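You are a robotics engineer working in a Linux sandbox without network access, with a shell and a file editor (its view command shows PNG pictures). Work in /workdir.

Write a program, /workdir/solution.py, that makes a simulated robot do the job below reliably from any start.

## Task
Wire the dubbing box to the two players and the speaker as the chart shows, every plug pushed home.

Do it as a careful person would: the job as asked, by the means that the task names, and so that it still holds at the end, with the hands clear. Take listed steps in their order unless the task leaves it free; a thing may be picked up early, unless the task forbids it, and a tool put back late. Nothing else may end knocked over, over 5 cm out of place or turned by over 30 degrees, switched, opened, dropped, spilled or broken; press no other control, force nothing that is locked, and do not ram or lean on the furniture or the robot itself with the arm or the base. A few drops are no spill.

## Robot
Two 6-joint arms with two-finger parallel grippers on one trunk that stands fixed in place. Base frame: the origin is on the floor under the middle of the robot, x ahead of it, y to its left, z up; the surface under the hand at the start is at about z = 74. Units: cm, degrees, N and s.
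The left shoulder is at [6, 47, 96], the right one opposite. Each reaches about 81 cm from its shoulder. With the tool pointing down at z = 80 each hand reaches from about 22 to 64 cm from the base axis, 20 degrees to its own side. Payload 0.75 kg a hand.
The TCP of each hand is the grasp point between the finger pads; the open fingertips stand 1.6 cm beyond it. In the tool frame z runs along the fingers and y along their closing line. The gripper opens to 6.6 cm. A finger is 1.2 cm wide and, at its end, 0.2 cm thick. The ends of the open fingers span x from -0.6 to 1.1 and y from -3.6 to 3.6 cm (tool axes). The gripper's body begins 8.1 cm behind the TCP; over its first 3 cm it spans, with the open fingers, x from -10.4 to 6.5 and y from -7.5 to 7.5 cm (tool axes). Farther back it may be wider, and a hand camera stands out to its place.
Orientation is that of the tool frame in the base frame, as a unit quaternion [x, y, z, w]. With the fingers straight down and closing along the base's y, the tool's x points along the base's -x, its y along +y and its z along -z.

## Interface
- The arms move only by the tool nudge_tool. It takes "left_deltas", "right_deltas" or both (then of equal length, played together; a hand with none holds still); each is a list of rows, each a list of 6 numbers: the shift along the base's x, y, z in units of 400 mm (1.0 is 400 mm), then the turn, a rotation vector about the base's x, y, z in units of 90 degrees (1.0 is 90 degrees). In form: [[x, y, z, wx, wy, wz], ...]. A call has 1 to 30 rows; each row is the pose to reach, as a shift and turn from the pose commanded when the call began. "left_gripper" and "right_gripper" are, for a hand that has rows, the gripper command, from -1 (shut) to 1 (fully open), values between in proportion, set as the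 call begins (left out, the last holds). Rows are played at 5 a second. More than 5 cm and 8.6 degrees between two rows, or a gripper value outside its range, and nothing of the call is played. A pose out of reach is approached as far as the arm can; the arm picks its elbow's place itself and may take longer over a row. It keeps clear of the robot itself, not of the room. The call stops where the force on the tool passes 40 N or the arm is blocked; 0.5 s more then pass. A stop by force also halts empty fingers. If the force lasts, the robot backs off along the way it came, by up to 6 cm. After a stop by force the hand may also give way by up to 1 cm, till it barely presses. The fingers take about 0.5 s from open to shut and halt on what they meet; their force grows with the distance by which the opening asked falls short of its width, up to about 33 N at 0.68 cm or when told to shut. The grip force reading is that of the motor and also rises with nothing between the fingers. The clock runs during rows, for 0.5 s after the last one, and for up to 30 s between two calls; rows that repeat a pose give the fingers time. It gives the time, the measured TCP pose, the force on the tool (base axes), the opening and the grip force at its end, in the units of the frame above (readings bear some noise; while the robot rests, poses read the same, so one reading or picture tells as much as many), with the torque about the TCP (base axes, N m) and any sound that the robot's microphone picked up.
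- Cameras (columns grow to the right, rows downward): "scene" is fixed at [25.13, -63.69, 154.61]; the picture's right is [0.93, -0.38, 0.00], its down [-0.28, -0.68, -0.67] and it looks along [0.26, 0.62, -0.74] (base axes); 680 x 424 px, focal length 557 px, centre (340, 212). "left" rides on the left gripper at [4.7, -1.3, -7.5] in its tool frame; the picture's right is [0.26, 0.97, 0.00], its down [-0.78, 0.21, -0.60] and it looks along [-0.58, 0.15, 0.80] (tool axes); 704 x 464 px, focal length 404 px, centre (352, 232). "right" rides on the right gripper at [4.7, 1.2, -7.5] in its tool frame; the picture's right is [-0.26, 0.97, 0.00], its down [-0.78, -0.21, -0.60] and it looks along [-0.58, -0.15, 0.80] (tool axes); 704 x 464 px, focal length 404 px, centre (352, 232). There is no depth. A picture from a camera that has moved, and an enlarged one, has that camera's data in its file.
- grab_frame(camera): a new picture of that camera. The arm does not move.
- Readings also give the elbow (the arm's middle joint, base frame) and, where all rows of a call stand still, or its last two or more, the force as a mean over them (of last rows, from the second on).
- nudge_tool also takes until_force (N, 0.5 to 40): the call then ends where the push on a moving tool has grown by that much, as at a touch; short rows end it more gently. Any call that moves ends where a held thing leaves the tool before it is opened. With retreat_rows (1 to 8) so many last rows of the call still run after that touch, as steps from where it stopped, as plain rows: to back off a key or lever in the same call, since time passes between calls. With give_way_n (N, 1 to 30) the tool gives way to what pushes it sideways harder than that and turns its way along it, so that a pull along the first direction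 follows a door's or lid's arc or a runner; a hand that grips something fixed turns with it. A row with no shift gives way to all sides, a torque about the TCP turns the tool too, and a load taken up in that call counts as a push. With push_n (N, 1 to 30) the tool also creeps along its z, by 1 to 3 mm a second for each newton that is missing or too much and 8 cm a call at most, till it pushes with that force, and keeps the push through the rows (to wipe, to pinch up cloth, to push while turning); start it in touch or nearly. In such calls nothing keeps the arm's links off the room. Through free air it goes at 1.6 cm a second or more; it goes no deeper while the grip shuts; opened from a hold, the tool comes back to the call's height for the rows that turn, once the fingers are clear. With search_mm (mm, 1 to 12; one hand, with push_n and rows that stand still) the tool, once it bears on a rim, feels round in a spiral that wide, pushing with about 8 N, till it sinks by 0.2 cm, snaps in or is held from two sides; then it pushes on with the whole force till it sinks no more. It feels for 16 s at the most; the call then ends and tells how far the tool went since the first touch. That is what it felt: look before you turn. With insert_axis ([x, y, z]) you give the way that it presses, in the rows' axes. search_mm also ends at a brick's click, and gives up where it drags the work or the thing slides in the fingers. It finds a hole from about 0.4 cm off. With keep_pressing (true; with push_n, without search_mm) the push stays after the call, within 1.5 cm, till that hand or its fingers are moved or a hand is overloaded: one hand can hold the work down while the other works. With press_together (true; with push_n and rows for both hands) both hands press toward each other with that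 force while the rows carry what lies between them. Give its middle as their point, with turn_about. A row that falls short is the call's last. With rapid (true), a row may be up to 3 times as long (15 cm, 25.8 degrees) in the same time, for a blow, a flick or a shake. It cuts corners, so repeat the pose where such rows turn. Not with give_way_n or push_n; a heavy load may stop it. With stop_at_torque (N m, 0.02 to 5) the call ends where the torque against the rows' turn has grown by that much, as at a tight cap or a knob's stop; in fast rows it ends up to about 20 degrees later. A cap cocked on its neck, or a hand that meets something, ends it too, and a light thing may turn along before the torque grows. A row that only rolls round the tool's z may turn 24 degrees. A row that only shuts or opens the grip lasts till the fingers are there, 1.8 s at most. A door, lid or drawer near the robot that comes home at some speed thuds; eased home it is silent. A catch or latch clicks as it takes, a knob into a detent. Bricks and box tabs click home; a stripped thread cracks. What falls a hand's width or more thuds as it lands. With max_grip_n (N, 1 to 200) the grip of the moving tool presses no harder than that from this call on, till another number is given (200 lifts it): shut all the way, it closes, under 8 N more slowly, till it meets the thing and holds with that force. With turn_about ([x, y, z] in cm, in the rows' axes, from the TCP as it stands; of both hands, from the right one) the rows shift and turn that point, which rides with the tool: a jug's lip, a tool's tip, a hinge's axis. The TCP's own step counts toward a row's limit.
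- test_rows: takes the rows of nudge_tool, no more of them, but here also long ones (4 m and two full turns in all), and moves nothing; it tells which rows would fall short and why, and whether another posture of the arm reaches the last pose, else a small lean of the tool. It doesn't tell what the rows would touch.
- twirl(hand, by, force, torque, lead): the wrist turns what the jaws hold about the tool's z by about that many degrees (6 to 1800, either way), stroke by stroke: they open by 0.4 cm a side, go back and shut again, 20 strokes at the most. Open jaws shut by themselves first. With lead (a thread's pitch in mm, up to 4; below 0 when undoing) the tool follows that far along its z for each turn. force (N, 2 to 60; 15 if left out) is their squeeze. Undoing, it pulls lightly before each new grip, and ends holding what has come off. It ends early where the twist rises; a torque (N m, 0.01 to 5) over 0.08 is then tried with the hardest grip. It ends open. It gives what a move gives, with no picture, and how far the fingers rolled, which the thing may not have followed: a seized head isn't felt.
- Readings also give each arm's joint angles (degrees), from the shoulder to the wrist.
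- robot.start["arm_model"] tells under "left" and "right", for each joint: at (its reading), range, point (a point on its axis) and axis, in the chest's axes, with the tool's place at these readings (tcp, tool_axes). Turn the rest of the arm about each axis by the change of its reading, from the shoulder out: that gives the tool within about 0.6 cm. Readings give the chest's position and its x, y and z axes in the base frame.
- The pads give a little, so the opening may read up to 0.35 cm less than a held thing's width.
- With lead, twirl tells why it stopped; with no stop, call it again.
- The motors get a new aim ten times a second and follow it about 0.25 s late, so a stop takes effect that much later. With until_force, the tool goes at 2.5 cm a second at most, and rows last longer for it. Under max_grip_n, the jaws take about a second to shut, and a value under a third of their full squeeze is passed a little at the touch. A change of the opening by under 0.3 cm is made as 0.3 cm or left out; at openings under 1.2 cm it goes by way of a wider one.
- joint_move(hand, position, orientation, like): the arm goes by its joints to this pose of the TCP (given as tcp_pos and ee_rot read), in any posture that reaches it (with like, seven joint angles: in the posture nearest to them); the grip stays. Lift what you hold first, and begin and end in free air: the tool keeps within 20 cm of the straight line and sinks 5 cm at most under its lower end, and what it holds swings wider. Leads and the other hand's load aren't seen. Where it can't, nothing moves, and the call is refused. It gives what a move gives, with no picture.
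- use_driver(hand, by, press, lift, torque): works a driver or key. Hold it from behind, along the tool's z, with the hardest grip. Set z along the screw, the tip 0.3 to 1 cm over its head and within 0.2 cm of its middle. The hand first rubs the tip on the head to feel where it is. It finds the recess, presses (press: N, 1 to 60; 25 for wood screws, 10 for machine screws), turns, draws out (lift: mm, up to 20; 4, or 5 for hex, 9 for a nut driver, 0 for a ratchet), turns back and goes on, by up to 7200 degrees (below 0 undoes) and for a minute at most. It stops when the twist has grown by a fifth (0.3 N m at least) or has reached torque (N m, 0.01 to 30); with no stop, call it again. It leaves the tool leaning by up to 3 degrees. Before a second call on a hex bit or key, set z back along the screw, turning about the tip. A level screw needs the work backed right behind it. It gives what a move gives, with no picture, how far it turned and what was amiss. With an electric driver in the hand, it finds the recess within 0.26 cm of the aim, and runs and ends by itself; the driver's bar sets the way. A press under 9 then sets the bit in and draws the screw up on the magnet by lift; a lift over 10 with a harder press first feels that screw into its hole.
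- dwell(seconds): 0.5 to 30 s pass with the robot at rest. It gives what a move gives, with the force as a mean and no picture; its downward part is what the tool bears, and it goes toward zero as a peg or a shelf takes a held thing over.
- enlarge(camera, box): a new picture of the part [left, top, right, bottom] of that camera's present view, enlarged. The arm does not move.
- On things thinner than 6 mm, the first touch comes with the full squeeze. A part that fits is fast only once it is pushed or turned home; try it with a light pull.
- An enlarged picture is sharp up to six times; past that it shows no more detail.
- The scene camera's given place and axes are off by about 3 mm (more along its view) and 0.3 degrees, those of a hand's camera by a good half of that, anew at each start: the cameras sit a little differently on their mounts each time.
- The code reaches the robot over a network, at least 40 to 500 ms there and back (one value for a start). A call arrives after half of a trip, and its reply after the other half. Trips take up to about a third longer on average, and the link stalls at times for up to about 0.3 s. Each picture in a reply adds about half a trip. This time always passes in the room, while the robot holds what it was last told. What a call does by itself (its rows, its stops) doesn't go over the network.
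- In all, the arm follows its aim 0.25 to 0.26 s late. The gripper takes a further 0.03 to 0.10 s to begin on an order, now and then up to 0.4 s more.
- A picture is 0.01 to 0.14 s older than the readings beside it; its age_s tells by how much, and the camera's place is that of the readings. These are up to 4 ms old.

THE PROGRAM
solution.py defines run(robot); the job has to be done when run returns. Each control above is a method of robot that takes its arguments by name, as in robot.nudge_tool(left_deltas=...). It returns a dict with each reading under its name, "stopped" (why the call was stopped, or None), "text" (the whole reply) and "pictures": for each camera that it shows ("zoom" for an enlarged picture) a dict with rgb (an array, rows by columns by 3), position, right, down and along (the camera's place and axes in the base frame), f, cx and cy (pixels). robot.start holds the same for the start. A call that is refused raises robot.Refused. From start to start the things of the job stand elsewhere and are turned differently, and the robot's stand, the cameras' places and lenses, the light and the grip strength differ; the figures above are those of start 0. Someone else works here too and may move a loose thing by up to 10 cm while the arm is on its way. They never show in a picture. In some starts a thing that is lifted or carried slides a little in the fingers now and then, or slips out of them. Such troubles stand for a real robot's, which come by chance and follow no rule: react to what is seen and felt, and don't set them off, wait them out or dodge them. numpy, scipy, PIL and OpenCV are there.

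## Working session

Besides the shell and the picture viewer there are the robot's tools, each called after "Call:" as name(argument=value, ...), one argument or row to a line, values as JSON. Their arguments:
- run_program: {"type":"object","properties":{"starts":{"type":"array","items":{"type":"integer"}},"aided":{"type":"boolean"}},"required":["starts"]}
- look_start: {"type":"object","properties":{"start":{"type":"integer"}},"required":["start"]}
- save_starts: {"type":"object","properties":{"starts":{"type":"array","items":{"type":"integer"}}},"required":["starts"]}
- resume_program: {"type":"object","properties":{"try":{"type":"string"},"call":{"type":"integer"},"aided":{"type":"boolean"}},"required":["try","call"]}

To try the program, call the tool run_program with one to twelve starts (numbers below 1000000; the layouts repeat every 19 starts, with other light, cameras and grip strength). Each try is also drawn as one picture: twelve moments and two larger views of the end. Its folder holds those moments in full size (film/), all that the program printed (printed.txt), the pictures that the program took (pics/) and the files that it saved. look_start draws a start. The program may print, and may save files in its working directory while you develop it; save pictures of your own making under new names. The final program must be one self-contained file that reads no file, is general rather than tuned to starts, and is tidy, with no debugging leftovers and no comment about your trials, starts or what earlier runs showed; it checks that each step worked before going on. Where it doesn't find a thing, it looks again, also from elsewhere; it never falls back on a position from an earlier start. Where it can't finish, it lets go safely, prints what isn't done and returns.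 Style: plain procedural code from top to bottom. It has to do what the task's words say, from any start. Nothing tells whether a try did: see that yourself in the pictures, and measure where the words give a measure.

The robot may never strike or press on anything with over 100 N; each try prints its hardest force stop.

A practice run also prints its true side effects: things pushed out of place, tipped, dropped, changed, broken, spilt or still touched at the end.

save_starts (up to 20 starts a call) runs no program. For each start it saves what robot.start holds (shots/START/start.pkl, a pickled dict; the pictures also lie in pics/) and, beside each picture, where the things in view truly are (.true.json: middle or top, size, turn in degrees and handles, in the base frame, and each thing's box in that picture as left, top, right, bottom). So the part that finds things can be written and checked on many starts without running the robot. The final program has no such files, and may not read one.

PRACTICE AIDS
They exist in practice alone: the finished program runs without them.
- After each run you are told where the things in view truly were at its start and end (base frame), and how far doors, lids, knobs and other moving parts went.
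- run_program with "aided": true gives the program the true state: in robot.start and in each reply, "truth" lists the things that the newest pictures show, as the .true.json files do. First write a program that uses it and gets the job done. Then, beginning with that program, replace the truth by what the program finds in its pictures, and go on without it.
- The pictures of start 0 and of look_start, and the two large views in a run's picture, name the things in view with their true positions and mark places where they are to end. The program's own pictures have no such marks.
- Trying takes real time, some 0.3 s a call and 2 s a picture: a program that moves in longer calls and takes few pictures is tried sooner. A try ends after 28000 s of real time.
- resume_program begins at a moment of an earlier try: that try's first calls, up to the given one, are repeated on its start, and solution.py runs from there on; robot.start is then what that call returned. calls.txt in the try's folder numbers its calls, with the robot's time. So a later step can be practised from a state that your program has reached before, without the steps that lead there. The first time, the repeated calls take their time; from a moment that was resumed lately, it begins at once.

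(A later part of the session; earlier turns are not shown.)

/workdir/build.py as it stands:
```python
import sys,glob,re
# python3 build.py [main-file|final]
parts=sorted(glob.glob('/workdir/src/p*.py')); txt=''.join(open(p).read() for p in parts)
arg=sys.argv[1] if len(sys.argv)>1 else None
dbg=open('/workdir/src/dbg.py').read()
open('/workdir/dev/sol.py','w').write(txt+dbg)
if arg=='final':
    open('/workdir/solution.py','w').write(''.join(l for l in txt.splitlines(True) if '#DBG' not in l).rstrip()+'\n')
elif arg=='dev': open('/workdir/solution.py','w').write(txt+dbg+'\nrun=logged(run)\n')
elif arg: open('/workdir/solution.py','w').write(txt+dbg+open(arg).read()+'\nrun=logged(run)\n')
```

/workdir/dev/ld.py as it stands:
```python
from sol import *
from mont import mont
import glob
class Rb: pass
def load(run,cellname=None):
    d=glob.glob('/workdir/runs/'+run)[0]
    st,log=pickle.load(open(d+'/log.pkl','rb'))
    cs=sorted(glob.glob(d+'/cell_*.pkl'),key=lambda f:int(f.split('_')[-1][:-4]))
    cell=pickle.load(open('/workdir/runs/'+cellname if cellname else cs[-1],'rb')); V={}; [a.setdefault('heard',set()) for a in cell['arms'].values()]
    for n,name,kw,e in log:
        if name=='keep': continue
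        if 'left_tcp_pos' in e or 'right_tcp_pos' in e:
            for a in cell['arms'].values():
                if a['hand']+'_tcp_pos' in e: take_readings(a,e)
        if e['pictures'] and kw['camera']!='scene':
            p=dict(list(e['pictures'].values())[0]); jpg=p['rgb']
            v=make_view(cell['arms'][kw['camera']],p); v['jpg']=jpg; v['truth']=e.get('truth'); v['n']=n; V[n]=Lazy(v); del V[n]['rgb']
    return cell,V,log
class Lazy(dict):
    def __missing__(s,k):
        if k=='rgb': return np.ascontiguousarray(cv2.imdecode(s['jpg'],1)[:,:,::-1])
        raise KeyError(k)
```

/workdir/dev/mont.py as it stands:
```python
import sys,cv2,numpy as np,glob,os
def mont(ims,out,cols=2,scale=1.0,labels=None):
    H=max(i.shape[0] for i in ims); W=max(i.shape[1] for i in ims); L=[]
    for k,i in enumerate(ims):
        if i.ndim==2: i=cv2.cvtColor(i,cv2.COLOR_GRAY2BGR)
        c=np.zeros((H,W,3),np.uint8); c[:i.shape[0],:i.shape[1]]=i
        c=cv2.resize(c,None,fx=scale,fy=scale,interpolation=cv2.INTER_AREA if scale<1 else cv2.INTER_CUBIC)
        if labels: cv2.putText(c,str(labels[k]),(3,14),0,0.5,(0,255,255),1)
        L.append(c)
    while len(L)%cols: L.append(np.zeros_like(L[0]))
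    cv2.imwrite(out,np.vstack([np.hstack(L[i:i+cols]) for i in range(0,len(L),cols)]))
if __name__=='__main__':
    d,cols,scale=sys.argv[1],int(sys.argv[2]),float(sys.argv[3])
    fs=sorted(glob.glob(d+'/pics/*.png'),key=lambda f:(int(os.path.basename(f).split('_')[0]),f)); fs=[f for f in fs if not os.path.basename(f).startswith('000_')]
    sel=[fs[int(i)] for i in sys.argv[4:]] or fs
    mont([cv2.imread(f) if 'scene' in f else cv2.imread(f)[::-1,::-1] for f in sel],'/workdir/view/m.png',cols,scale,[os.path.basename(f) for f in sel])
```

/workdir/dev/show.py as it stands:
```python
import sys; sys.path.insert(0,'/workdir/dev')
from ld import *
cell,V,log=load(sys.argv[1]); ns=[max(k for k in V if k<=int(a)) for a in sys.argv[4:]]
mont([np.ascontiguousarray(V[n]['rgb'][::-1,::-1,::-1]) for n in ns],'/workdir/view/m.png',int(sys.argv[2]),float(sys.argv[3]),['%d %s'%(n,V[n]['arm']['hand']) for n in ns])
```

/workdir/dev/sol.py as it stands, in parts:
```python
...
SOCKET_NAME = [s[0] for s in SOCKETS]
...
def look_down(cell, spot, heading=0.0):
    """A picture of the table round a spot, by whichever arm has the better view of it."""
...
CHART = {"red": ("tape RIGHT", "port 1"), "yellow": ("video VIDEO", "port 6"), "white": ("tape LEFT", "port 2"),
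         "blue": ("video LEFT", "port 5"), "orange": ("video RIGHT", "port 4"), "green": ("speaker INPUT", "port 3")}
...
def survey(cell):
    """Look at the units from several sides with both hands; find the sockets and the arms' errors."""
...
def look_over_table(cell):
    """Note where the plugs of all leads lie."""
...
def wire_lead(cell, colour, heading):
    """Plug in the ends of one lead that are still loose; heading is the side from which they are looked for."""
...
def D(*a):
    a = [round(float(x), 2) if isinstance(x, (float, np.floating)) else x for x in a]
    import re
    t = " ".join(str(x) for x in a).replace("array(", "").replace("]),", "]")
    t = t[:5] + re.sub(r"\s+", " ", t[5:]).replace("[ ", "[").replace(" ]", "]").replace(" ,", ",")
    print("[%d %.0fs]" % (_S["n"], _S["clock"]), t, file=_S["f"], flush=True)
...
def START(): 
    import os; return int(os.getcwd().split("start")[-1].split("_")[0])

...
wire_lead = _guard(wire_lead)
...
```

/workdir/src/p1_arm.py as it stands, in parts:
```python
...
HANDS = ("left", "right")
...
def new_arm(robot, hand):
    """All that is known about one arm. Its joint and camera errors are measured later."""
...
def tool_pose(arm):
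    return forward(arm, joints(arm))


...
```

Call:
run_program(
  starts=[211,212,216,217,219,220,221,223,224,225,226,227],
)

```text
start 211: the program ran to its end; ended at 1474 s after 1062 calls; force stops 3, the hardest at 40 N; side effects: none; picture: runs/027_start211/film.png
truly, at the start (base frame, cm): green lead middle [32.1, -3.9, 74.4]; green plug middle [24.4, 16.2, 74.6], turned 17.0 degrees; green plug middle [28.2, 17.3, 74.6], turned 17.0 degrees; white lead middle [43.9, -33.5, 74.3]; white plug middle [41.5, -20.3, 74.6], turned 1.0 degrees; white plug middle [43.1, -19.4, 74.6], turned 11.0 degrees; red lead middle [51.4, -47.9, 74.6]; red plug middle [47.8, -39.2, 74.8], turned 26.0 degrees; red plug middle [51.6, -38.4, 74.6], turned 10.0 degrees; yellow lead middle [31.9, -44.1, 74.4]; yellow plug middle [33.8, -34.5, 74.8], turned -15.0 degrees; yellow plug middle [37.7, -36.4, 74.6], turned -27.0 degrees; blue lead middle [38.6, 10.8, 74.4]; blue plug middle [43.5, 24.3, 74.6], turned -29.0 degrees; blue plug middle [47.0, 22.4, 74.6], turned -29.0 degrees; orange lead middle [33.0, 7.9, 74.5]
truly, at the end (base frame, cm): green lead middle [20.5, -36.2, 58.2]; white lead middle [42.2, -8.8, 75.4]; white plug middle [55.0, -1.0, 78.2], turned 89.0 degrees; white plug middle [55.0, -17.5, 78.2], turned -90.0 degrees; red lead middle [48.1, -8.7, 76.9]; red plug middle [55.0, -13.5, 78.2], turned -90.0 degrees; red plug middle [55.0, -5.5, 78.2], turned 90.0 degrees; yellow lead middle [46.3, -37.9, 76.2]; yellow plug middle [55.0, -33.5, 78.2], turned -90.0 degrees; yellow plug middle [54.9, -43.0, 78.2], turned -88.0 degrees; blue lead middle [43.5, -39.2, 75.8]; blue plug middle [55.0, -29.5, 78.2], turned 90.0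 degrees; blue plug middle [54.9, -47.4, 78.2], turned 91.0 degrees; orange lead middle [38.0, -38.0, 75.6]; orange plug middle [55.0, -25.5, 78.2], turned 90.0 degrees; orange plug middle [54.9, -52.0, 78.2], turned -91.0 degrees
Not done: green lead in speaker INPUT, green lead in port 3

start 212: the program ran to its end; ended at 1040 s after 664 calls; force stops 0; side effects: none; picture: runs/027_start212/film.png
truly, at the start (base frame, cm): green lead middle [22.6, 0.8, 72.6]; green plug middle [25.1, 21.6, 74.6], turned -13.0 degrees; green plug middle [29.0, 20.7, 74.6], turned -13.0 degrees; white lead middle [31.6, -32.3, 74.3]; white plug middle [34.1, -18.7, 74.6], turned -17.0 degrees; white plug middle [38.0, -19.9, 74.6], turned -18.0 degrees; red lead middle [43.8, -50.1, 74.5]; red plug middle [47.2, -41.1, 74.8], turned -27.0 degrees; red plug middle [50.5, -43.5, 74.6], turned -36.0 degrees; yellow lead middle [51.0, -36.3, 74.4]; yellow plug middle [44.9, -28.7, 74.6], turned 27.0 degrees; yellow plug middle [48.5, -26.9, 74.6], turned 27.0 degrees; blue lead middle [41.4, 10.2, 74.3]; blue plug middle [45.2, 24.1, 74.6], turned -26.0 degrees; blue plug middle [48.8, 22.3, 74.6], turned -26.0 degrees; orange lead middle [30.5, 8.0, 74.3]
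truly, at the end (base frame, cm): green lead middle [42.0, -9.0, 75.7]; green plug middle [55.0, -21.5, 78.2], turned 59.0 degrees; green plug middle [54.5, 14.3, 78.2], turned -72.0 degrees; white lead middle [42.3, -8.8, 75.3]; white plug middle [54.9, -1.0, 78.2], turned -89.0 degrees; white plug middle [55.0, -17.5, 78.2], turned -90.0 degrees; red lead middle [52.6, -7.0, 76.4]; red plug middle [55.0, -13.5, 78.2], turned -90.0 degrees; red plug middle [54.9, -5.5, 78.2], turned -90.0 degrees; yellow lead middle [50.2, -40.8, 77.5]; yellow plug middle [55.0, -33.5, 78.2], turned -89.0 degrees; yellow plug middle [54.8, -43.0, 78.2], turned 90.0 degrees; blue lead middle [43.5, -40.1, 75.1]; blue plug middle [55.0, -29.5, 78.2], turned -87.0 degrees; blue plug middle [54.8, -47.5, 78.2], turned 90.0 degrees; orange lead middle [41.9, -42.4, 75.7]
All twelve plugs are home.

start 216: the program ran to its end; ended at 1123 s after 711 calls; force stops 3, the hardest at 40 N; side effects: none; picture: runs/027_start216/film.png
truly, at the start (base frame, cm): green lead middle [27.7, 7.9, 74.3]; green plug middle [24.8, 29.1, 74.6], turned 4.0 degrees; green plug middle [28.7, 29.4, 74.6], turned 4.0 degrees; white lead middle [37.9, -39.5, 74.4]; white plug middle [28.1, -29.5, 74.6], turned 35.0 degrees; white plug middle [31.8, -27.1, 75.0], turned 57.0 degrees; red lead middle [42.8, -35.1, 74.6]; red plug middle [42.8, -25.5, 74.6], turned -13.0 degrees; red plug middle [46.7, -26.4, 74.6], turned -13.0 degrees; yellow lead middle [34.0, -24.0, 74.3]; yellow plug middle [32.6, -14.3, 74.6], turned -3.0 degrees; yellow plug middle [36.6, -14.6, 74.6], turned -3.0 degrees; blue lead middle [49.1, 23.1, 74.3]; blue plug middle [43.2, 36.1, 74.6], turned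 17.0 degrees; blue plug middle [47.1, 37.3, 74.6], turned 17.0 degrees; orange lead middle [31.2, 21.4, 74.4]
truly, at the end (base frame, cm): green lead middle [40.0, 9.6, 75.3]; green plug middle [55.0, -6.5, 78.2], turned -90.0 degrees; green plug middle [51.7, 29.9, 78.2], turned -83.0 degrees; white lead middle [42.2, 6.7, 75.6]; white plug middle [54.9, -2.5, 78.2], turned -99.0 degrees; white plug middle [54.9, 14.0, 78.2], turned -89.0 degrees; red lead middle [46.4, 4.1, 76.1]; red plug middle [55.0, 9.5, 78.2], turned -89.0 degrees; red plug middle [54.9, 1.5, 78.2], turned -87.0 degrees; yellow lead middle [48.1, -25.6, 76.0]; yellow plug middle [55.0, -27.9, 78.2], turned -89.0 degrees; yellow plug middle [55.0, -18.5, 78.2], turned -88.0 degrees; blue lead middle [42.3, -25.3, 75.2]; blue plug middle [55.0, -14.5, 78.2], turned -89.0 degrees; blue plug middle [55.0, -32.4, 78.2], turned -88.0 degrees; orange lead middle [42.0, -24.0, 75.4]
All twelve plugs are home.

start 217: the program ran to its end; ended at 1204 s after 771 calls; force stops 0; side effects: none; picture: runs/027_start217/film.png
truly, at the start (base frame, cm): green lead middle [22.9, 1.3, 74.3]; green plug middle [20.4, 22.6, 74.6], turned 3.0 degrees; green plug middle [24.4, 22.8, 74.6], turned 3.0 degrees; white lead middle [27.9, -37.4, 74.3]; white plug middle [22.8, -24.4, 74.6], turned 13.0 degrees; white plug middle [26.7, -23.5, 74.6], turned 12.0 degrees; red lead middle [34.9, -32.9, 74.7]; red plug middle [33.6, -23.2, 74.7], turned -6.0 degrees; red plug middle [37.6, -23.9, 74.6], turned -10.0 degrees; yellow lead middle [26.8, -42.4, 74.4]; yellow plug middle [22.6, -33.1, 74.9], turned 28.0 degrees; yellow plug middle [27.0, -33.1, 74.6], turned 9.0 degrees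; blue lead middle [45.5, 9.1, 74.3]; blue plug middle [41.4, 22.7, 74.6], turned 9.0 degrees; blue plug middle [45.4, 23.4, 74.6], turned 9.0 degrees; orange lead middle [31.4, 7.8, 74.3]
truly, at the end (base frame, cm): green lead middle [37.0, -5.8, 75.5]; green plug middle [50.0, -21.5, 78.2], turned -90.0 degrees; green plug middle [50.0, 14.5, 78.2], turned -90.0 degrees; white lead middle [39.8, -8.7, 76.1]; white plug middle [50.0, -1.0, 78.2], turned 90.0 degrees; white plug middle [50.0, -17.5, 78.2], turned -89.0 degrees; red lead middle [41.7, -11.2, 75.9]; red plug middle [50.0, -5.5, 78.2], turned -90.0 degrees; red plug middle [50.0, -13.5, 78.2], turned -89.0 degrees; yellow lead middle [43.8, -41.3, 76.2]; yellow plug middle [49.9, -43.0, 78.2], turned -90.0 degrees; yellow plug middle [50.0, -33.5, 78.2], turned -90.0 degrees; blue lead middle [38.9, -40.6, 75.2]; blue plug middle [50.0, -29.5, 78.2], turned -53.0 degrees; blue plug middle [49.9, -47.5, 78.2], turned 90.0 degrees; orange lead middle [38.5, -41.3, 75.6]
All twelve plugs are home.

start 219: the program ran to its end; ended at 1255 s after 726 calls; force stops 0; side effects: none; picture: runs/027_start219/film.png
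truly, at the start (base frame, cm): green lead middle [28.6, 5.8, 74.3]; green plug middle [26.5, 27.2, 74.6], turned 2.0 degrees; green plug middle [30.5, 27.2, 74.6], turned 2.0 degrees; white lead middle [41.3, -30.1, 74.3]; white plug middle [36.9, -16.7, 74.6], turned 9.0 degrees; white plug middle [40.9, -16.1, 74.6], turned 9.0 degrees; red lead middle [44.3, -37.7, 75.1]; red plug middle [44.2, -28.2, 74.7], turned -16.0 degrees; red plug middle [48.0, -29.0, 74.6], turned -12.0 degrees; yellow lead middle [36.6, -45.9, 74.4]; yellow plug middle [34.4, -36.2, 74.9], turned 8.0 degrees; yellow plug middle [38.7, -36.5, 74.6], turned -5.0 degrees; blue lead middle [43.2, 10.8, 74.3]; blue plug middle [42.3, 25.2, 74.6], turned -7.0 degrees; blue plug middle [46.3, 24.7, 74.6], turned -7.0 degrees; orange lead middle [34.3, 12.9, 74.4]
truly, at the end (base frame, cm): green lead middle [37.8, 1.8, 74.9]; green plug middle [55.0, -16.5, 78.2], turned -89.0 degrees; green plug middle [51.5, 19.7, 78.2], turned -90.0 degrees; white lead middle [49.8, -1.3, 77.1]; white plug middle [54.9, 4.0, 78.2], turned -90.0 degrees; white plug middle [55.0, -12.4, 78.2], turned -91.0 degrees; red lead middle [46.5, -5.8, 76.1]; red plug middle [55.0, -0.6, 78.2], turned -89.0 degrees; red plug middle [55.0, -8.4, 78.2], turned -90.0 degrees; yellow lead middle [45.1, -34.1, 76.7]; yellow plug middle [52.4, -38.4, 78.2], turned -96.0 degrees; blue lead middle [41.3, -35.9, 75.2]; blue plug middle [51.8, -42.8, 78.2], turned 84.0 degrees; orange lead middle [41.3, -37.1, 75.6]; orange plug middle [51.4, -47.4, 78.2], turned 86.0 degrees; orange plug middle [54.9, -20.4, 78.2], turned -90.0 degrees
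All twelve plugs are home.

start 220: the program ran to its end; ended at 1157 s after 651 calls; force stops 0; side effects: none; picture: runs/027_start220/film.png
truly, at the start (base frame, cm): green lead middle [31.4, 4.9, 74.3]; green plug middle [27.5, 26.1, 74.6], turned 6.0 degrees; green plug middle [31.5, 26.4, 74.6], turned 6.0 degrees; white lead middle [39.5, -25.7, 74.4]; white plug middle [30.3, -15.1, 74.6], turned 32.0 degrees; white plug middle [33.9, -13.1, 75.0], turned 35.0 degrees; red lead middle [47.1, -21.4, 74.7]; red plug middle [46.6, -11.9, 74.6], turned -12.0 degrees; red plug middle [50.5, -12.7, 74.6], turned -11.0 degrees; yellow lead middle [46.1, -29.1, 74.4]; yellow plug middle [41.9, -20.3, 74.7], turned 17.0 degrees; yellow plug middle [46.1, -19.4, 74.7], turned 17.0 degrees; blue lead middle [44.8, 11.2, 74.3]; blue plug middle [47.3, 25.1, 74.7], turned -21.0 degrees; blue plug middle [51.1, 24.1, 74.6], turned -15.0 degrees; orange lead middle [46.1, 18.7, 74.4]
truly, at the end (base frame, cm): green lead middle [39.4, 6.3, 75.1]; green plug middle [55.0, -11.4, 78.2], turned -87.0 degrees; green plug middle [55.0, 24.5, 78.2], turned 90.0 degrees; white lead middle [45.4, 2.2, 75.6]; white plug middle [54.9, 8.9, 78.2], turned -90.0 degrees; white plug middle [54.9, -7.4, 78.2], turned -90.0 degrees; red lead middle [49.4, 3.9, 76.5]; red plug middle [55.0, -3.4, 78.2], turned 86.0 degrees; red plug middle [55.0, 4.4, 78.2], turned -90.0 degrees; yellow lead middle [49.6, -31.2, 76.7]; yellow plug middle [55.0, -23.4, 78.2], turned -90.0 degrees; yellow plug middle [55.0, -33.8, 78.2], turned 90.0 degrees; blue lead middle [42.2, -30.3, 75.2]; blue plug middle [55.0, -19.4, 78.2], turned 89.0 degrees; blue plug middle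 [54.9, -38.3, 78.2], turned 86.0 degrees; orange lead middle [42.1, -33.9, 75.5]
All twelve plugs are home.

start 221: the program ran to its end; ended at 1184 s after 737 calls; force stops 2, the hardest at 40 N; side effects: none; picture: runs/027_start221/film.png
truly, at the start (base frame, cm): green lead middle [28.5, 0.2, 74.3]; white lead middle [27.7, -29.6, 74.4]; white plug middle [26.5, -15.8, 74.6], turned -2.0 degrees; white plug middle [30.5, -15.9, 74.7], turned -6.0 degrees; red lead middle [50.2, -45.1, 74.5]; red plug middle [45.9, -36.5, 74.8], turned 20.0 degrees; red plug middle [49.8, -35.7, 74.6], turned 11.0 degrees; yellow lead middle [42.7, -26.6, 74.4]; yellow plug middle [41.0, -17.0, 74.8], turned 5.0 degrees; yellow plug middle [45.3, -17.2, 74.6], turned -5.0 degrees; blue lead middle [41.6, 11.8, 74.3]; blue plug middle [43.9, 25.9, 74.6], turned -17.0 degrees; blue plug middle [47.7, 24.8, 74.6], turned -17.0 degrees; orange lead middle [33.0, 10.4, 74.3]; orange plug middle [34.2, 29.5, 74.6], turned -9.0 degrees; orange plug middle [38.1, 28.8, 74.6], turned -9.0 degrees
truly, at the end (base frame, cm): green lead middle [41.3, 0.6, 75.4]; green plug middle [55.0, -16.5, 78.2], turned -89.0 degrees; green plug middle [54.0, 21.1, 78.2], turned -71.0 degrees; white lead middle [42.6, -3.2, 75.3]; white plug middle [54.9, 3.9, 78.2], turned -90.0 degrees; white plug middle [55.0, -12.5, 78.2], turned -89.0 degrees; red lead middle [48.4, -2.1, 76.4]; red plug middle [55.0, -8.5, 78.2], turned -90.0 degrees; red plug middle [55.0, -0.6, 78.2], turned -89.0 degrees; yellow lead middle [49.0, -36.3, 76.2]; yellow plug middle [55.0, -38.0, 78.2], turned -90.0 degrees; yellow plug middle [55.0, -28.5, 78.2], turned -90.0 degrees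; blue lead middle [50.2, -36.9, 76.9]; blue plug middle [55.0, -24.5, 78.2], turned -89.0 degrees; blue plug middle [54.8, -42.4, 78.2], turned 86.0 degrees; orange lead middle [44.2, -31.6, 75.8]
All twelve plugs are home.

start 223: the program ran to its end; ended at 900 s after 608 calls; force stops 0; side effects: none; picture: runs/027_start223/film.png
truly, at the start (base frame, cm): green lead middle [29.9, -9.7, 74.3]; green plug middle [21.0, 9.8, 74.6], turned 21.0 degrees; green plug middle [24.7, 11.1, 74.6], turned 21.0 degrees; white lead middle [27.6, -39.8, 74.3]; white plug middle [25.6, -26.0, 74.6], turned 1.0 degrees; white plug middle [29.7, -26.0, 74.6], turned 1.0 degrees; red lead middle [42.9, -45.0, 74.4]; red plug middle [38.7, -36.5, 74.6], turned 14.0 degrees; red plug middle [42.7, -35.6, 74.6], turned 14.0 degrees; yellow lead middle [43.3, -56.9, 75.2]; yellow plug middle [43.0, -47.0, 74.6], turned -14.0 degrees; yellow plug middle [47.0, -48.1, 74.6], turned -13.0 degrees; blue lead middle [36.6, 8.0, 74.3]; blue plug middle [37.0, 22.2, 74.6], turned -9.0 degrees; blue plug middle [40.9, 21.6, 74.6], turned -9.0 degrees; orange lead middle [25.6, 0.3, 74.4]
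truly, at the end (base frame, cm): green lead middle [39.1, -2.1, 75.4]; green plug middle [50.0, -26.5, 78.2], turned -90.0 degrees; green plug middle [49.9, 9.5, 78.2], turned 96.0 degrees; white lead middle [38.5, -12.8, 75.5]; white plug middle [49.9, -6.0, 78.2], turned -90.0 degrees; white plug middle [50.0, -22.5, 78.2], turned -90.0 degrees; red lead middle [43.6, -11.9, 76.1]; red plug middle [49.9, -18.5, 78.2], turned -89.0 degrees; red plug middle [49.9, -10.5, 78.2], turned -88.0 degrees; yellow lead middle [41.5, -41.9, 75.9]; yellow plug middle [50.0, -38.5, 78.2], turned -90.0 degrees; yellow plug middle [50.0, -47.9, 78.2], turned -90.0 degrees; blue lead middle [38.4, -44.8, 75.7]; blue plug middle [49.9, -52.4, 78.2], turned -91.0 degrees; blue plug middle [50.0, -34.5, 78.2], turned -90.0 degrees; orange lead middle [37.0, -47.9, 75.3]
All twelve plugs are home.

start 224: the program ran to its end; ended at 1135 s after 638 calls; force stops 0; side effects: none; picture: runs/027_start224/film.png
truly, at the start (base frame, cm): green lead middle [26.0, 10.1, 74.4]; green plug middle [20.7, 30.9, 74.6], turned 10.0 degrees; green plug middle [24.6, 31.6, 74.6], turned 10.0 degrees; white lead middle [42.4, -25.0, 74.4]; white plug middle [36.1, -12.7, 74.6], turned 20.0 degrees; white plug middle [39.9, -11.3, 74.6], turned 20.0 degrees; red lead middle [43.3, -36.0, 74.8]; red plug middle [38.4, -27.8, 74.6], turned 16.0 degrees; red plug middle [42.3, -26.7, 74.6], turned 16.0 degrees; yellow lead middle [32.1, -40.5, 74.4]; yellow plug middle [29.6, -31.0, 74.8], turned 10.0 degrees; yellow plug middle [33.9, -30.9, 74.6], turned 0.0 degrees; blue lead middle [44.2, 9.9, 74.3]; blue plug middle [43.7, 24.1, 74.6], turned -5.0 degrees;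 blue plug middle [47.7, 23.7, 74.6], turned -6.0 degrees; orange lead middle [28.7, 13.4, 74.3]
truly, at the end (base frame, cm): green lead middle [35.1, 3.9, 75.1]; green plug middle [50.0, -11.5, 78.2], turned -89.0 degrees; green plug middle [50.0, 24.5, 78.2], turned 89.0 degrees; white lead middle [37.3, 1.7, 75.4]; white plug middle [49.9, 8.9, 78.2], turned -89.0 degrees; white plug middle [50.0, -7.5, 78.2], turned -89.0 degrees; red lead middle [44.4, 3.8, 76.7]; red plug middle [50.0, -3.5, 78.2], turned -89.0 degrees; red plug middle [50.0, 4.4, 78.2], turned -89.0 degrees; yellow lead middle [43.5, -31.3, 76.2]; yellow plug middle [49.7, -33.7, 78.2], turned -90.0 degrees; blue lead middle [44.6, -32.0, 77.1]; blue plug middle [50.0, -19.5, 78.2], turned -87.0 degrees; blue plug middle [49.7, -38.2, 78.2], turned 89.0 degrees; orange lead middle [38.2, -34.7, 75.6]; orange plug middle [50.0, -15.5, 78.2], turned 88.0 degrees
All twelve plugs are home.

start 225: the program ran to its end; ended at 1686 s after 952 calls; force stops 1, the hardest at 40 N; side effects: none; picture: runs/027_start225/film.png
truly, at the start (base frame, cm): green lead middle [38.9, 1.5, 74.3]; green plug middle [26.2, 18.9, 74.9], turned -4.0 degrees; green plug middle [30.1, 21.0, 74.6], turned 31.0 degrees; white lead middle [28.5, -30.8, 74.3]; white plug middle [30.8, -17.1, 74.6], turned -16.0 degrees; white plug middle [34.6, -18.3, 74.6], turned -16.0 degrees; red lead middle [50.9, -42.7, 74.5]; red plug middle [45.2, -35.0, 74.9], turned 33.0 degrees; red plug middle [49.0, -33.5, 74.6], turned 20.0 degrees; yellow lead middle [41.8, -34.5, 74.4]; yellow plug middle [40.5, -24.8, 74.8], turned 3.0 degrees; yellow plug middle [44.7, -25.2, 74.6], turned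 -7.0 degrees; blue lead middle [44.0, 12.3, 74.4]; blue plug middle [42.9, 26.6, 74.6], turned -3.0 degrees; blue plug middle [47.1, 26.3, 74.6], turned -3.0 degrees; orange lead middle [27.1, 13.6, 74.3]
truly, at the end (base frame, cm): green lead middle [43.1, -1.5, 75.3]; green plug middle [55.0, -16.5, 78.2], turned 55.0 degrees; white lead middle [49.6, -1.1, 76.6]; white plug middle [54.8, 4.0, 78.2], turned -90.0 degrees; white plug middle [55.0, -12.5, 78.2], turned -89.0 degrees; red lead middle [47.7, -2.5, 77.6]; red plug middle [55.0, -8.5, 78.2], turned -89.0 degrees; red plug middle [55.0, -0.4, 78.2], turned 90.0 degrees; yellow lead middle [49.4, -34.9, 77.0]; yellow plug middle [55.0, -38.0, 78.2], turned 90.0 degrees; yellow plug middle [55.0, -28.5, 78.2], turned -90.0 degrees; blue lead middle [46.6, -35.9, 75.3]; blue plug middle [54.9, -42.5, 78.2], turned 90.0 degrees; blue plug middle [55.0, -24.5, 78.2], turned 90.0 degrees; orange lead middle [44.6, -34.5, 75.3]; orange plug middle [54.9, -47.0, 78.2], turned -88.0 degrees
All twelve plugs are home.

start 226: the program ran to its end; ended at 949 s after 635 calls; force stops 0; side effects: none; picture: runs/027_start226/film.png
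truly, at the start (base frame, cm): green lead middle [20.8, 24.4, 65.1]; green plug middle [24.6, 37.5, 74.6], turned -22.0 degrees; green plug middle [28.3, 36.1, 74.6], turned -21.0 degrees; white lead middle [38.8, -25.4, 74.4]; white plug middle [28.8, -15.5, 74.6], turned 37.0 degrees; white plug middle [32.1, -13.1, 74.6], turned 38.0 degrees; red lead middle [42.9, -32.2, 74.4]; red plug middle [42.5, -22.6, 74.7], turned -14.0 degrees; red plug middle [46.4, -23.4, 74.6], turned -10.0 degrees; yellow lead middle [43.5, -42.1, 75.3]; yellow plug middle [39.2, -33.4, 74.6], turned 12.0 degrees; yellow plug middle [43.2, -32.5, 74.7], turned -55.0 degrees; blue lead middle [41.8, 13.8, 74.5]; blue plug middle [41.8, 28.0, 74.6], turned -5.0 degrees; blue plug middle [45.8, 27.6, 74.6], turned -5.0 degrees; orange lead middle [36.1, 8.1, 74.3]
truly, at the end (base frame, cm): green lead middle [40.1, 4.7, 75.3]; green plug middle [55.0, -11.5, 78.2], turned -89.0 degrees; green plug middle [54.9, 24.6, 78.2], turned -86.0 degrees; white lead middle [44.3, 0.4, 76.4]; white plug middle [55.0, -7.5, 78.2], turned 95.0 degrees; white plug middle [55.0, 9.0, 78.2], turned -90.0 degrees; red lead middle [46.4, 0.5, 76.0]; red plug middle [55.0, 4.5, 78.2], turned 88.0 degrees; red plug middle [55.0, -3.5, 78.2], turned 39.0 degrees; yellow lead middle [47.1, -28.6, 76.4]; yellow plug middle [53.5, -33.0, 78.2], turned -92.0 degrees; yellow plug middle [55.0, -23.5, 78.2], turned -90.0 degrees; blue lead middle [41.7, -29.3, 75.2]; blue plug middle [55.0, -19.5, 78.2], turned 89.0 degrees; blue plug middle [53.4, -37.5, 78.2], turned 85.0 degrees; orange lead middle [41.7, -32.5, 75.8]
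All twelve plugs are home.

start 227: the program ran to its end; ended at 1253 s after 751 calls; force stops 2, the hardest at 40 N; side effects: none; picture: runs/027_start227/film.png
truly, at the start (base frame, cm): green lead middle [22.0, 2.1, 71.7]; green plug middle [23.4, 22.7, 74.6], turned -14.0 degrees; green plug middle [27.6, 22.0, 74.6], turned -10.0 degrees; white lead middle [23.6, -44.2, 74.3]; white plug middle [25.3, -30.4, 74.6], turned -14.0 degrees; white plug middle [29.2, -31.4, 74.6], turned -14.0 degrees; red lead middle [48.9, -26.6, 74.5]; red plug middle [42.3, -19.7, 74.8], turned 37.0 degrees; red plug middle [45.8, -17.7, 74.6], turned 29.0 degrees; yellow lead middle [36.7, -31.9, 74.4]; yellow plug middle [31.1, -23.8, 74.8], turned 31.0 degrees; yellow plug middle [35.2, -22.3, 74.6], turned 19.0 degrees; blue lead middle [46.2, 14.4, 74.3]; blue plug middle [48.9, 28.4, 74.6], turned -2.0 degrees; orange lead middle [35.3, 12.2, 74.3]; orange plug middle [35.2, 31.3, 74.6], turned -4.0 degrees
truly, at the end (base frame, cm): green lead middle [40.7, -0.1, 75.2]; green plug middle [55.0, -16.5, 78.2], turned -80.0 degrees; green plug middle [55.0, 20.3, 78.2], turned -90.0 degrees; white lead middle [42.5, -2.8, 75.3]; white plug middle [54.9, 3.9, 78.2], turned -88.0 degrees; white plug middle [55.0, -12.4, 78.2], turned -90.0 degrees; red lead middle [48.4, -2.0, 76.4]; red plug middle [55.0, -8.4, 78.2], turned -90.0 degrees; red plug middle [55.0, -0.6, 78.2], turned -89.0 degrees; yellow lead middle [48.7, -36.0, 76.2]; yellow plug middle [54.9, -38.0, 78.2], turned -90.0 degrees; yellow plug middle [55.0, -28.4, 78.2], turned -90.0 degrees; blue lead middle [43.2, -36.6, 75.6]; blue plug middle [55.0, -24.4, 78.2],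 turned -90.0 degrees; blue plug middle [54.9, -42.5, 78.2], turned 90.0 degrees; orange lead middle [39.2, -33.1, 75.4]
All twelve plugs are home.
```

```bash
cd /workdir; python3 dev/brief.py 027 | cut -c1-900
```

```text
027_start211 | 49 red R 3.3 | 65 red R 17.9 towT | 81 red R 1.55 in3* | 115 red R 1.5 142!! limp [-2.05 1.15 -1.67 -0.88 0.36 0.18] [-9.4 -2.4 2.9] None F144 in2 162!! limp [-7.6 0.4 -2.27 -2.78 -0.34 -0.47] [-5.4 -6.2 0.7] stopped in  s* | 170 yel R 1.41 in8 s* | 226 yel R 1.34 in9* | 260 whi R 1.14 in4* | 295 whi R 1.96 in1 F342 F342 s* | 351 blu L>R 3.06 lay 359!! left ['heard: thud'] [37.93 9.35 129.35] | 371 blu R 1.24 in7 s* | 425 blu R 1.64 in10* | 459 ora L>R 3.04 lay | 484 ora R 1.16 in6 s- F552 F552 s- s* look5@586 | 589 ora R 2.5 in11 s* look11@663 || ROUND679(2) look19@741 || ROUND757(2) look16@813 || ROUND829(2) look11@875 || ROUND891(2) look20@955 || ROUND971(2) look15@1025 || ROUND1041(2) 1062 1474s END ['green lead in speaker INPUT', 'green lead in port 3'] cpu 45.46
027_start212 | 49 red R 1.29 in3* | 82 red R 5.83 in2* | 116 yel R 1.09 in8* | 150 yel R 1.41 in9(1)* | 200 whi R 1.71 in4 s* | 252 whi R 1.6 in1* | 289 blu L>R 3.04 lay | 308 blu R 1.24 in7 s* | 360 blu R 2.66 in10* | 396 ora L>R 3.04 lay | 421 ora R 1.25 in6* look8@468 | 470 ora R 2.1 in11* | 505 gre L 1.58 in0* | 554 gre L>R 4.04 | 570 gre L>R 19.8 towT | 587 gre L>R 3.04 lay | 606 gre R 1.12 in5* || ROUND636(0) 664 1040s END [] cpu 26.12
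027_start216 | 45 red R 1.98 in3 s* | 104 red L 4.6 in2 s- s* | 171 yel R 1.34 in8* | 204 yel R 1.15 in9 s* | 262 whi R 1.85 F302 F302 in4(1)* | 311 whi L 3.74 F340 F340 in1* | 347 blu L>R 3.61 lay | 366 blu R 1.13 in7* | 404 blu R 1.36 in10 s* | 462 ora L>R 3.04 lay | 489 ora R 1.06 512!! limp [-1.74 1.16 -1.66 -0.62 0.57 0.47] [-17. -10.2 3.3] None F517 F517 in6 s* | 547 ora L>R 3.04 lay | 565 ora R 2.44 in11* | 602 gre L 1.98 in0* | 635 gre L>R 4.17 lay | 654 gre R 2.42 in5* || ROUND684(0) 711 1122s END [] cpu 25.41
027_start217 | 53 red R 1.25 in3* | 90 red R 1.22 in2* | 132 yel R 1.25 in8* | 167 yel R 1.46 in9* | 200 whi R 1.47 in4* | 236 whi R 1.5 lay | 334 whi R 1.39 in1* | 373 blu L>R 3.08 lay | 395 blu R 1.28 in7* | 429 blu R 2.8 in10 s* | 482 ora L>R 3.04 lay | 502 ora R 1.45 in6 s* look7@572 | 574 ora R 2.19 in11(1)* | 623 gre L 4.08 in0 s* | 676 gre L>R 7.55 lay | 694 gre R 2.76 in5 s* || ROUND743(0) 771 1204s END [] cpu 27.93
027_start219 | 51 red R 1.13 | 68 red R 2.6 in3* | 106 red R 1.61 in2* | 141 yel R 1.06 in9 s* | 193 yel R 1.1 in8* look4@232 | 234 whi R 1.7 | 250 whi R 4.68 | 266 whi R 1.48 lay | 290 whi R 1.44 in4* | 325 whi L 1.95 in1* | 367 blu L>R 3.04 lay | 386 blu R 1.15 in7* | 419 blu R 2.19 in10* | 455 ora L>R 3.04 lay | 480 ora R 1.1 in6* look7@526 | 530 ora R 2.24 | 546 ora R 18.2 towT F556 | 565 ora R 26.2 in11 s* | 617 gre L 1.6 in0* | 650 gre L>R 3.77 lay | 668 gre R 1.25 in5* || ROUND699(0) 726 1255s END [] cpu 32.9
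027_start220 | 49 red R 1.09 in3* | 81 red L 1.57 in2* | 129 yel R 0.96 in8* | 164 yel R 1.37 193:UNIT 3 moved [0.15 -0. 0.] 0.0 in9* | 199 whi R 1.35 in4* | 235 whi L 1.29 in1* | 274 blu L>R 3.04 lay | 293 blu R 1.1 in7* | 328 blu R 1.4 in10 s* | 384 ora L>R 3.04 lay | 410 ora R 1.07 in6 s* look4@467 | 471 ora R 4.33 in11 s* | 532 gre L 1.8 in0* | 565 gre L>R 3.35 lay | 583 gre R 1.08 in5* || ROUND624(0) 646:UNIT 3 moved [0.76 -0.21 -0.21] 0.0 651 1157s END [] cpu 23.98
027_start221 | 55 red R 1.44 F85 F85 in3* | 95 red L 1.56 F129 F129 in2* | 137 yel R 1.0 in8* | 174 yel R 1.28 in9* | 207 whi R 2.02 in4* | 240 whi R 3.77 | 256 whi R 19.3 towT | 275 whi L 2.48 in1* | 308 blu L>R 3.34 lay | 328 blu R 1.14 in7* | 362 blu R 3.69 in10(2) s* | 449 ora L>R 3.04 lay | 474 ora R 1.11 in6* look4@518 | 522 ora R 4.05 | 541 ora R 19.6 towT F549 | 559 ora R 3.46 in11* | 595 gre L 1.47 638:UNIT 0 moved [1.31 0.45 0.] 0.0 in0(1)* | 644 gre L>R 6.22 lay | 662 gre R 1.95 in5 s* || ROUND710(0) 713:UNIT 0 moved [0.09 1.06 -0.3] 0.0 737 1184s END [] cpu 30.78
027_start223 | 55 red R 1.1 in3* | 89 red R 1.54 in2(1) s* | 156 yel R 1.89 in8* | 191 yel R 1.58 in9 s* | 243 whi R 1.72 in4* | 276 whi R 1.39 in1* | 317 blu L>R 3.04 lay | 336 blu R 1.42 in7* | 373 blu R 3.67 in10* | 418 ora R 3.64 in6(1)* | 477 ora R 2.09 in11* | 513 gre R 1.34 in5* | 553 gre L 8.49 in0* || ROUND581(0) 608 900s END [] cpu 23.3
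027_start224 | 43 red R 1.23 in3* | 77 red L 1.06 in2 s* | 136 yel R 1.08 in8* | 174 yel R 1.25 in9* | 208 whi R 1.07 in4* | 243 whi R>L 3.25 lay | 261 whi L 1.42 in1* | 296 blu L>R 4.11 lay | 316 blu R 1.07 in7* | 353 blu R 7.18 in10(1)* | 403 ora L>R 3.04 lay | 426 ora R 1.07 in6* look6@471 | 475 ora R 4.84 in11* | 509 gre L 7.12 in0* | 545 gre L>R 9.7 | 561 gre L>R 26.3 towT F571 | 579 gre R 4.4 in5* || ROUND611(0) 638 1135s END [] cpu 28.01
027_start225 | 47 red R 1.82 in3* | 83 red R 1.45 in2* | 125 yel R 0.93 in8* | 158 yel R 2.04 | 174 yel R 17.9 towT | 189 yel R 3.14 | 205 yel R 21.1 towT | 220 yel R>R 16.3 bad0.84 | 231 yel R 12.6 in9 s* | 291 whi R 2.15 in4(3) s* | 388 whi R 3.14 | 404 whi R 18.7 towT | 423 whi L 3.31 in1 473!! limp [7.72 0.37 -2.03 2.98 -0.88 0.36] [-1. 0.1 0.9] stopped in row s* | 481 blu L>R 3.04 lay | 501 blu R 1.14 in7* | 537 blu R 5.62 in10(1) s* | 602 ora L>R 3.04 lay | 627 ora R 1.12 in6* | 669 ora R 6.82 F675 bad0.0 | 684 ora R 13.4 bad2.28 | 696 ora R 22.2 towT | 714 ora L>R 5.63 | 732 ora L>R 20.8 towT | 748 ora R 5.24 | 769 ora R 21.6 towT | 784 ora R 2.54 in11* | 821 gre L 5.54 in0* | 855 gre L>R 3.84 lay | 876 gre L>R 9.17 lay | 895 gre R 1.18 in5* || ROUND925(0) 952 1686s END [] cpu 41.23
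027_start226 | 39 red R 1.31 in3* | 76 red R 2.62 in2* | 109 yel R 0.94 in8 s* | 163 yel R 1.16 in9* | 198 whi R 1.74 bad2.34 | 207 whi R 9.86 in4* | 243 whi R>L 3.25 lay | 263 whi L 1.11 in1* | 304 blu L>R 3.04 lay | 323 blu R 1.1 in7* | 361 blu R 1.2 in10* | 395 ora L>R 3.04 lay | 420 ora R 1.18 in6* look4@462 | 465 ora R 3.83 in11* | 503 gre L 2.01 in0* | 541 gre L>R 3.61 lay | 559 gre R 1.13 in5 s* || ROUND607(0) 635 949s END [] cpu 24.63
027_start227 | 53 red R 1.02 in3* | 89 red L 1.82 130!! limp [1.12 1.22 -1.25 0.39 0.56 -0.14] [-10.8 8.8 3.4] None F133 F133 in2(1)* | 141 yel R 1.12 in8* | 177 yel R 1.22 in9(1)* | 224 whi R 2.2 in4* | 263 whi R 3.18 noheld271 lay | 281 whi L 1.9 in1(1) F345 F345 s* | 353 blu L>R 3.63 lay | 373 blu R 1.11 in7* | 409 blu R 1.52 in10* | 446 ora L>R 3.04 lay | 471 ora R 1.12 in6 s* | 535 ora R 3.22 in11 s* | 593 gre L 1.61 622:UNIT 0 moved [0.88 0.01 0.] 0.0 in0 626:UNIT 0 moved [0.82 1.16 -0.16] 0.0 646!! left ['stopped in row 3 (left hand): the arm was blocked; the comma 646!! limp [8.04 -0.3 -2.83 1.78 1.22 1.81] [-0.2 -0.8 2.4] stopped in ro 647:UNIT 0 moved [0.65 -0.02 -0.] 0.0 s- 652:UNIT 0 moved [1.28 -0.96 -0.22] 0.0 s* | 674 gre L>R 4.04 lay | 692 gre R 2.26 in5* || ROUND723(0) 751 1253s END [] cpu 26.94
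```

View /workdir/runs/027_start211/film.png

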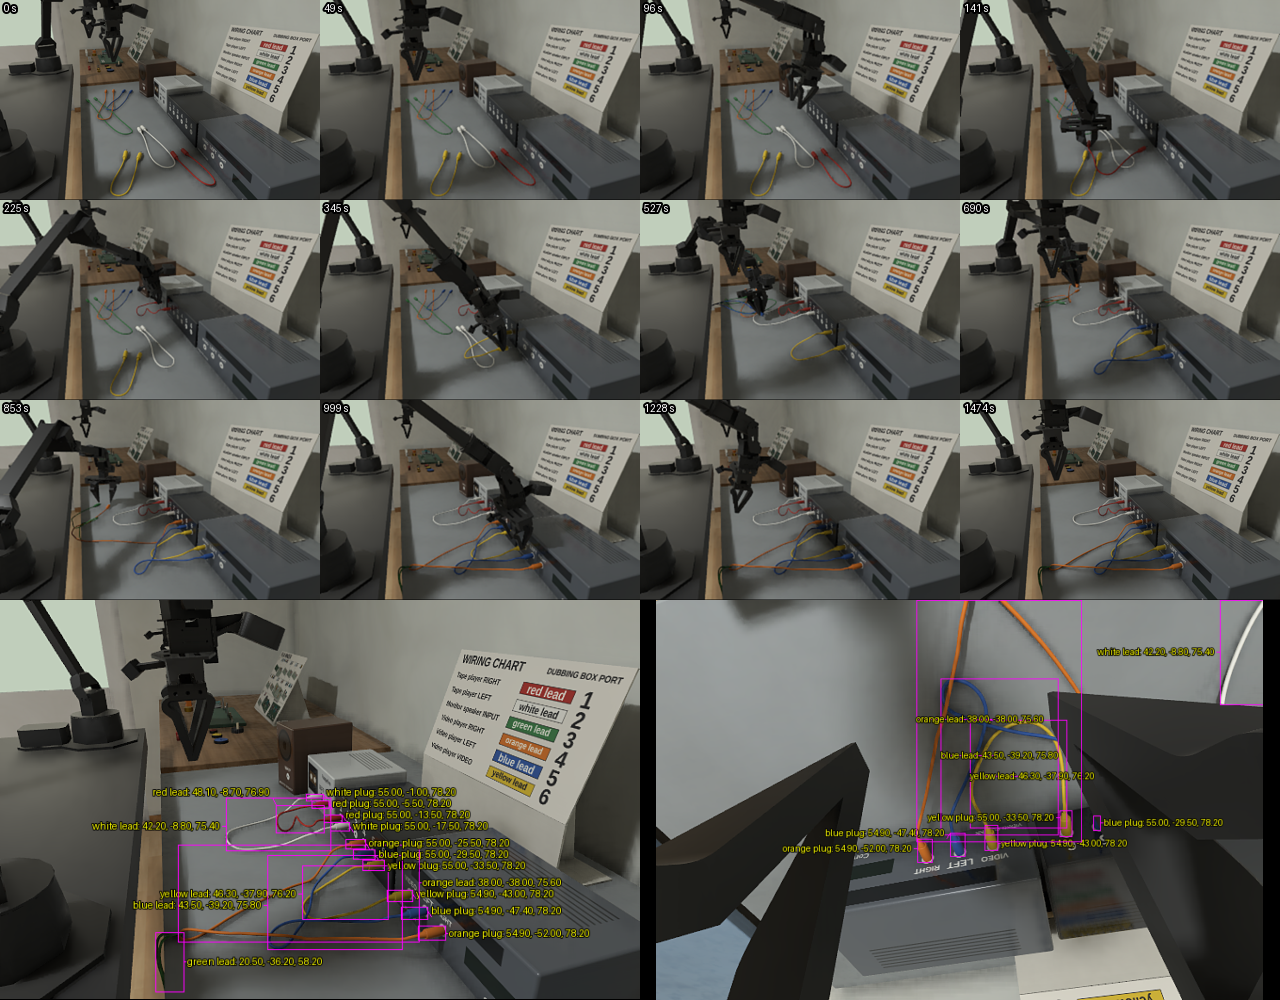

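```bash
cd /workdir && python3 - <<'EOF'
import sys; sys.path.insert(0,'dev')
from ld import *
cell,V,log=load('027_start211')
print([(n,V[n]['arm']['hand'][0]) for n in V if 28<n<50 or 345<n<375 or 452<n<490])
EOF
```

```text
[(30, 'l'), (33, 'r'), (36, 'l'), (39, 'r'), (42, 'l'), (45, 'r'), (47, 'r'), (49, 'r'), (349, 'l'), (351, 'l'), (353, 'l'), (358, 'l'), (367, 'r'), (369, 'r'), (371, 'r'), (373, 'r'), (457, 'l'), (459, 'l'), (461, 'l'), (466, 'l'), (476, 'r'), (478, 'r'), (481, 'l'), (484, 'r'), (486, 'r')]
```

```bash
cd /workdir && python3 dev/show.py 027_start211 3 0.66 36 42 349 358 367 457 466 476 481
```

```text
(no output)
```

View /workdir/view/m.png

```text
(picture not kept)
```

```bash
cd /workdir && cat > dev/e10.py <<'EOF'

def run(robot):
    global TIME_LIMIT, drive, plan_move, let_go
    TIME_LIMIT = 800
    cell = {"arms": {hand: new_arm(robot, hand) for hand in HANDS}, "table": 74.0, "views": [], "plugged": {},
            "wiring": {colour: [SOCKET_NAME.index(name) for name in names] for colour, names in CHART.items()},
            "last seen": {colour: [] for colour in CHART}}
    drive0, plan0, let0 = drive, plan_move, let_go
    def drive(arm, *a, **k):
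        r = drive0(arm, *a, **k)
        if arm["held"] and tool_pose(arm)[0][2] > 100: robot.grab_frame(camera="scene")
        return r
    def let_go(arm):
        r = let0(arm); robot.grab_frame(camera="scene"); return r
    v = START() // 19 - 100
    first = {"blue": v & 1, "orange": v >> 1 & 1, "green": v & 1}
    def plan_move(cell, plugs, *a):
        if len(plugs) == 2 and plugs[0]["colour"] in first:
            plugs = [sorted(plugs, key=lambda p: p["middle"][0])[first.pop(plugs[0]["colour"])]]
        return plan0(cell, plugs, *a)
    survey(cell)
    look_over_table(cell)
    for y in (12, 4, -4): look_down(cell, np.array([33, y, 74.0]))
    order = [["blue", "orange", "green"], ["orange", "blue", "green"], ["green", "blue", "orange"]][v >> 2]
    if v < 8: first.pop("green")
    D("VARIANT", order, first)
    for colour in order:
        wire_lead(cell, colour, 0.0)
    D("END", cell["plugged"])
EOF
python3 build.py dev/e10.py; python3 -c "print([1902+19*v for v in range(12)])"
```

```text
[1902, 1921, 1940, 1959, 1978, 1997, 2016, 2035, 2054, 2073, 2092, 2111]
```

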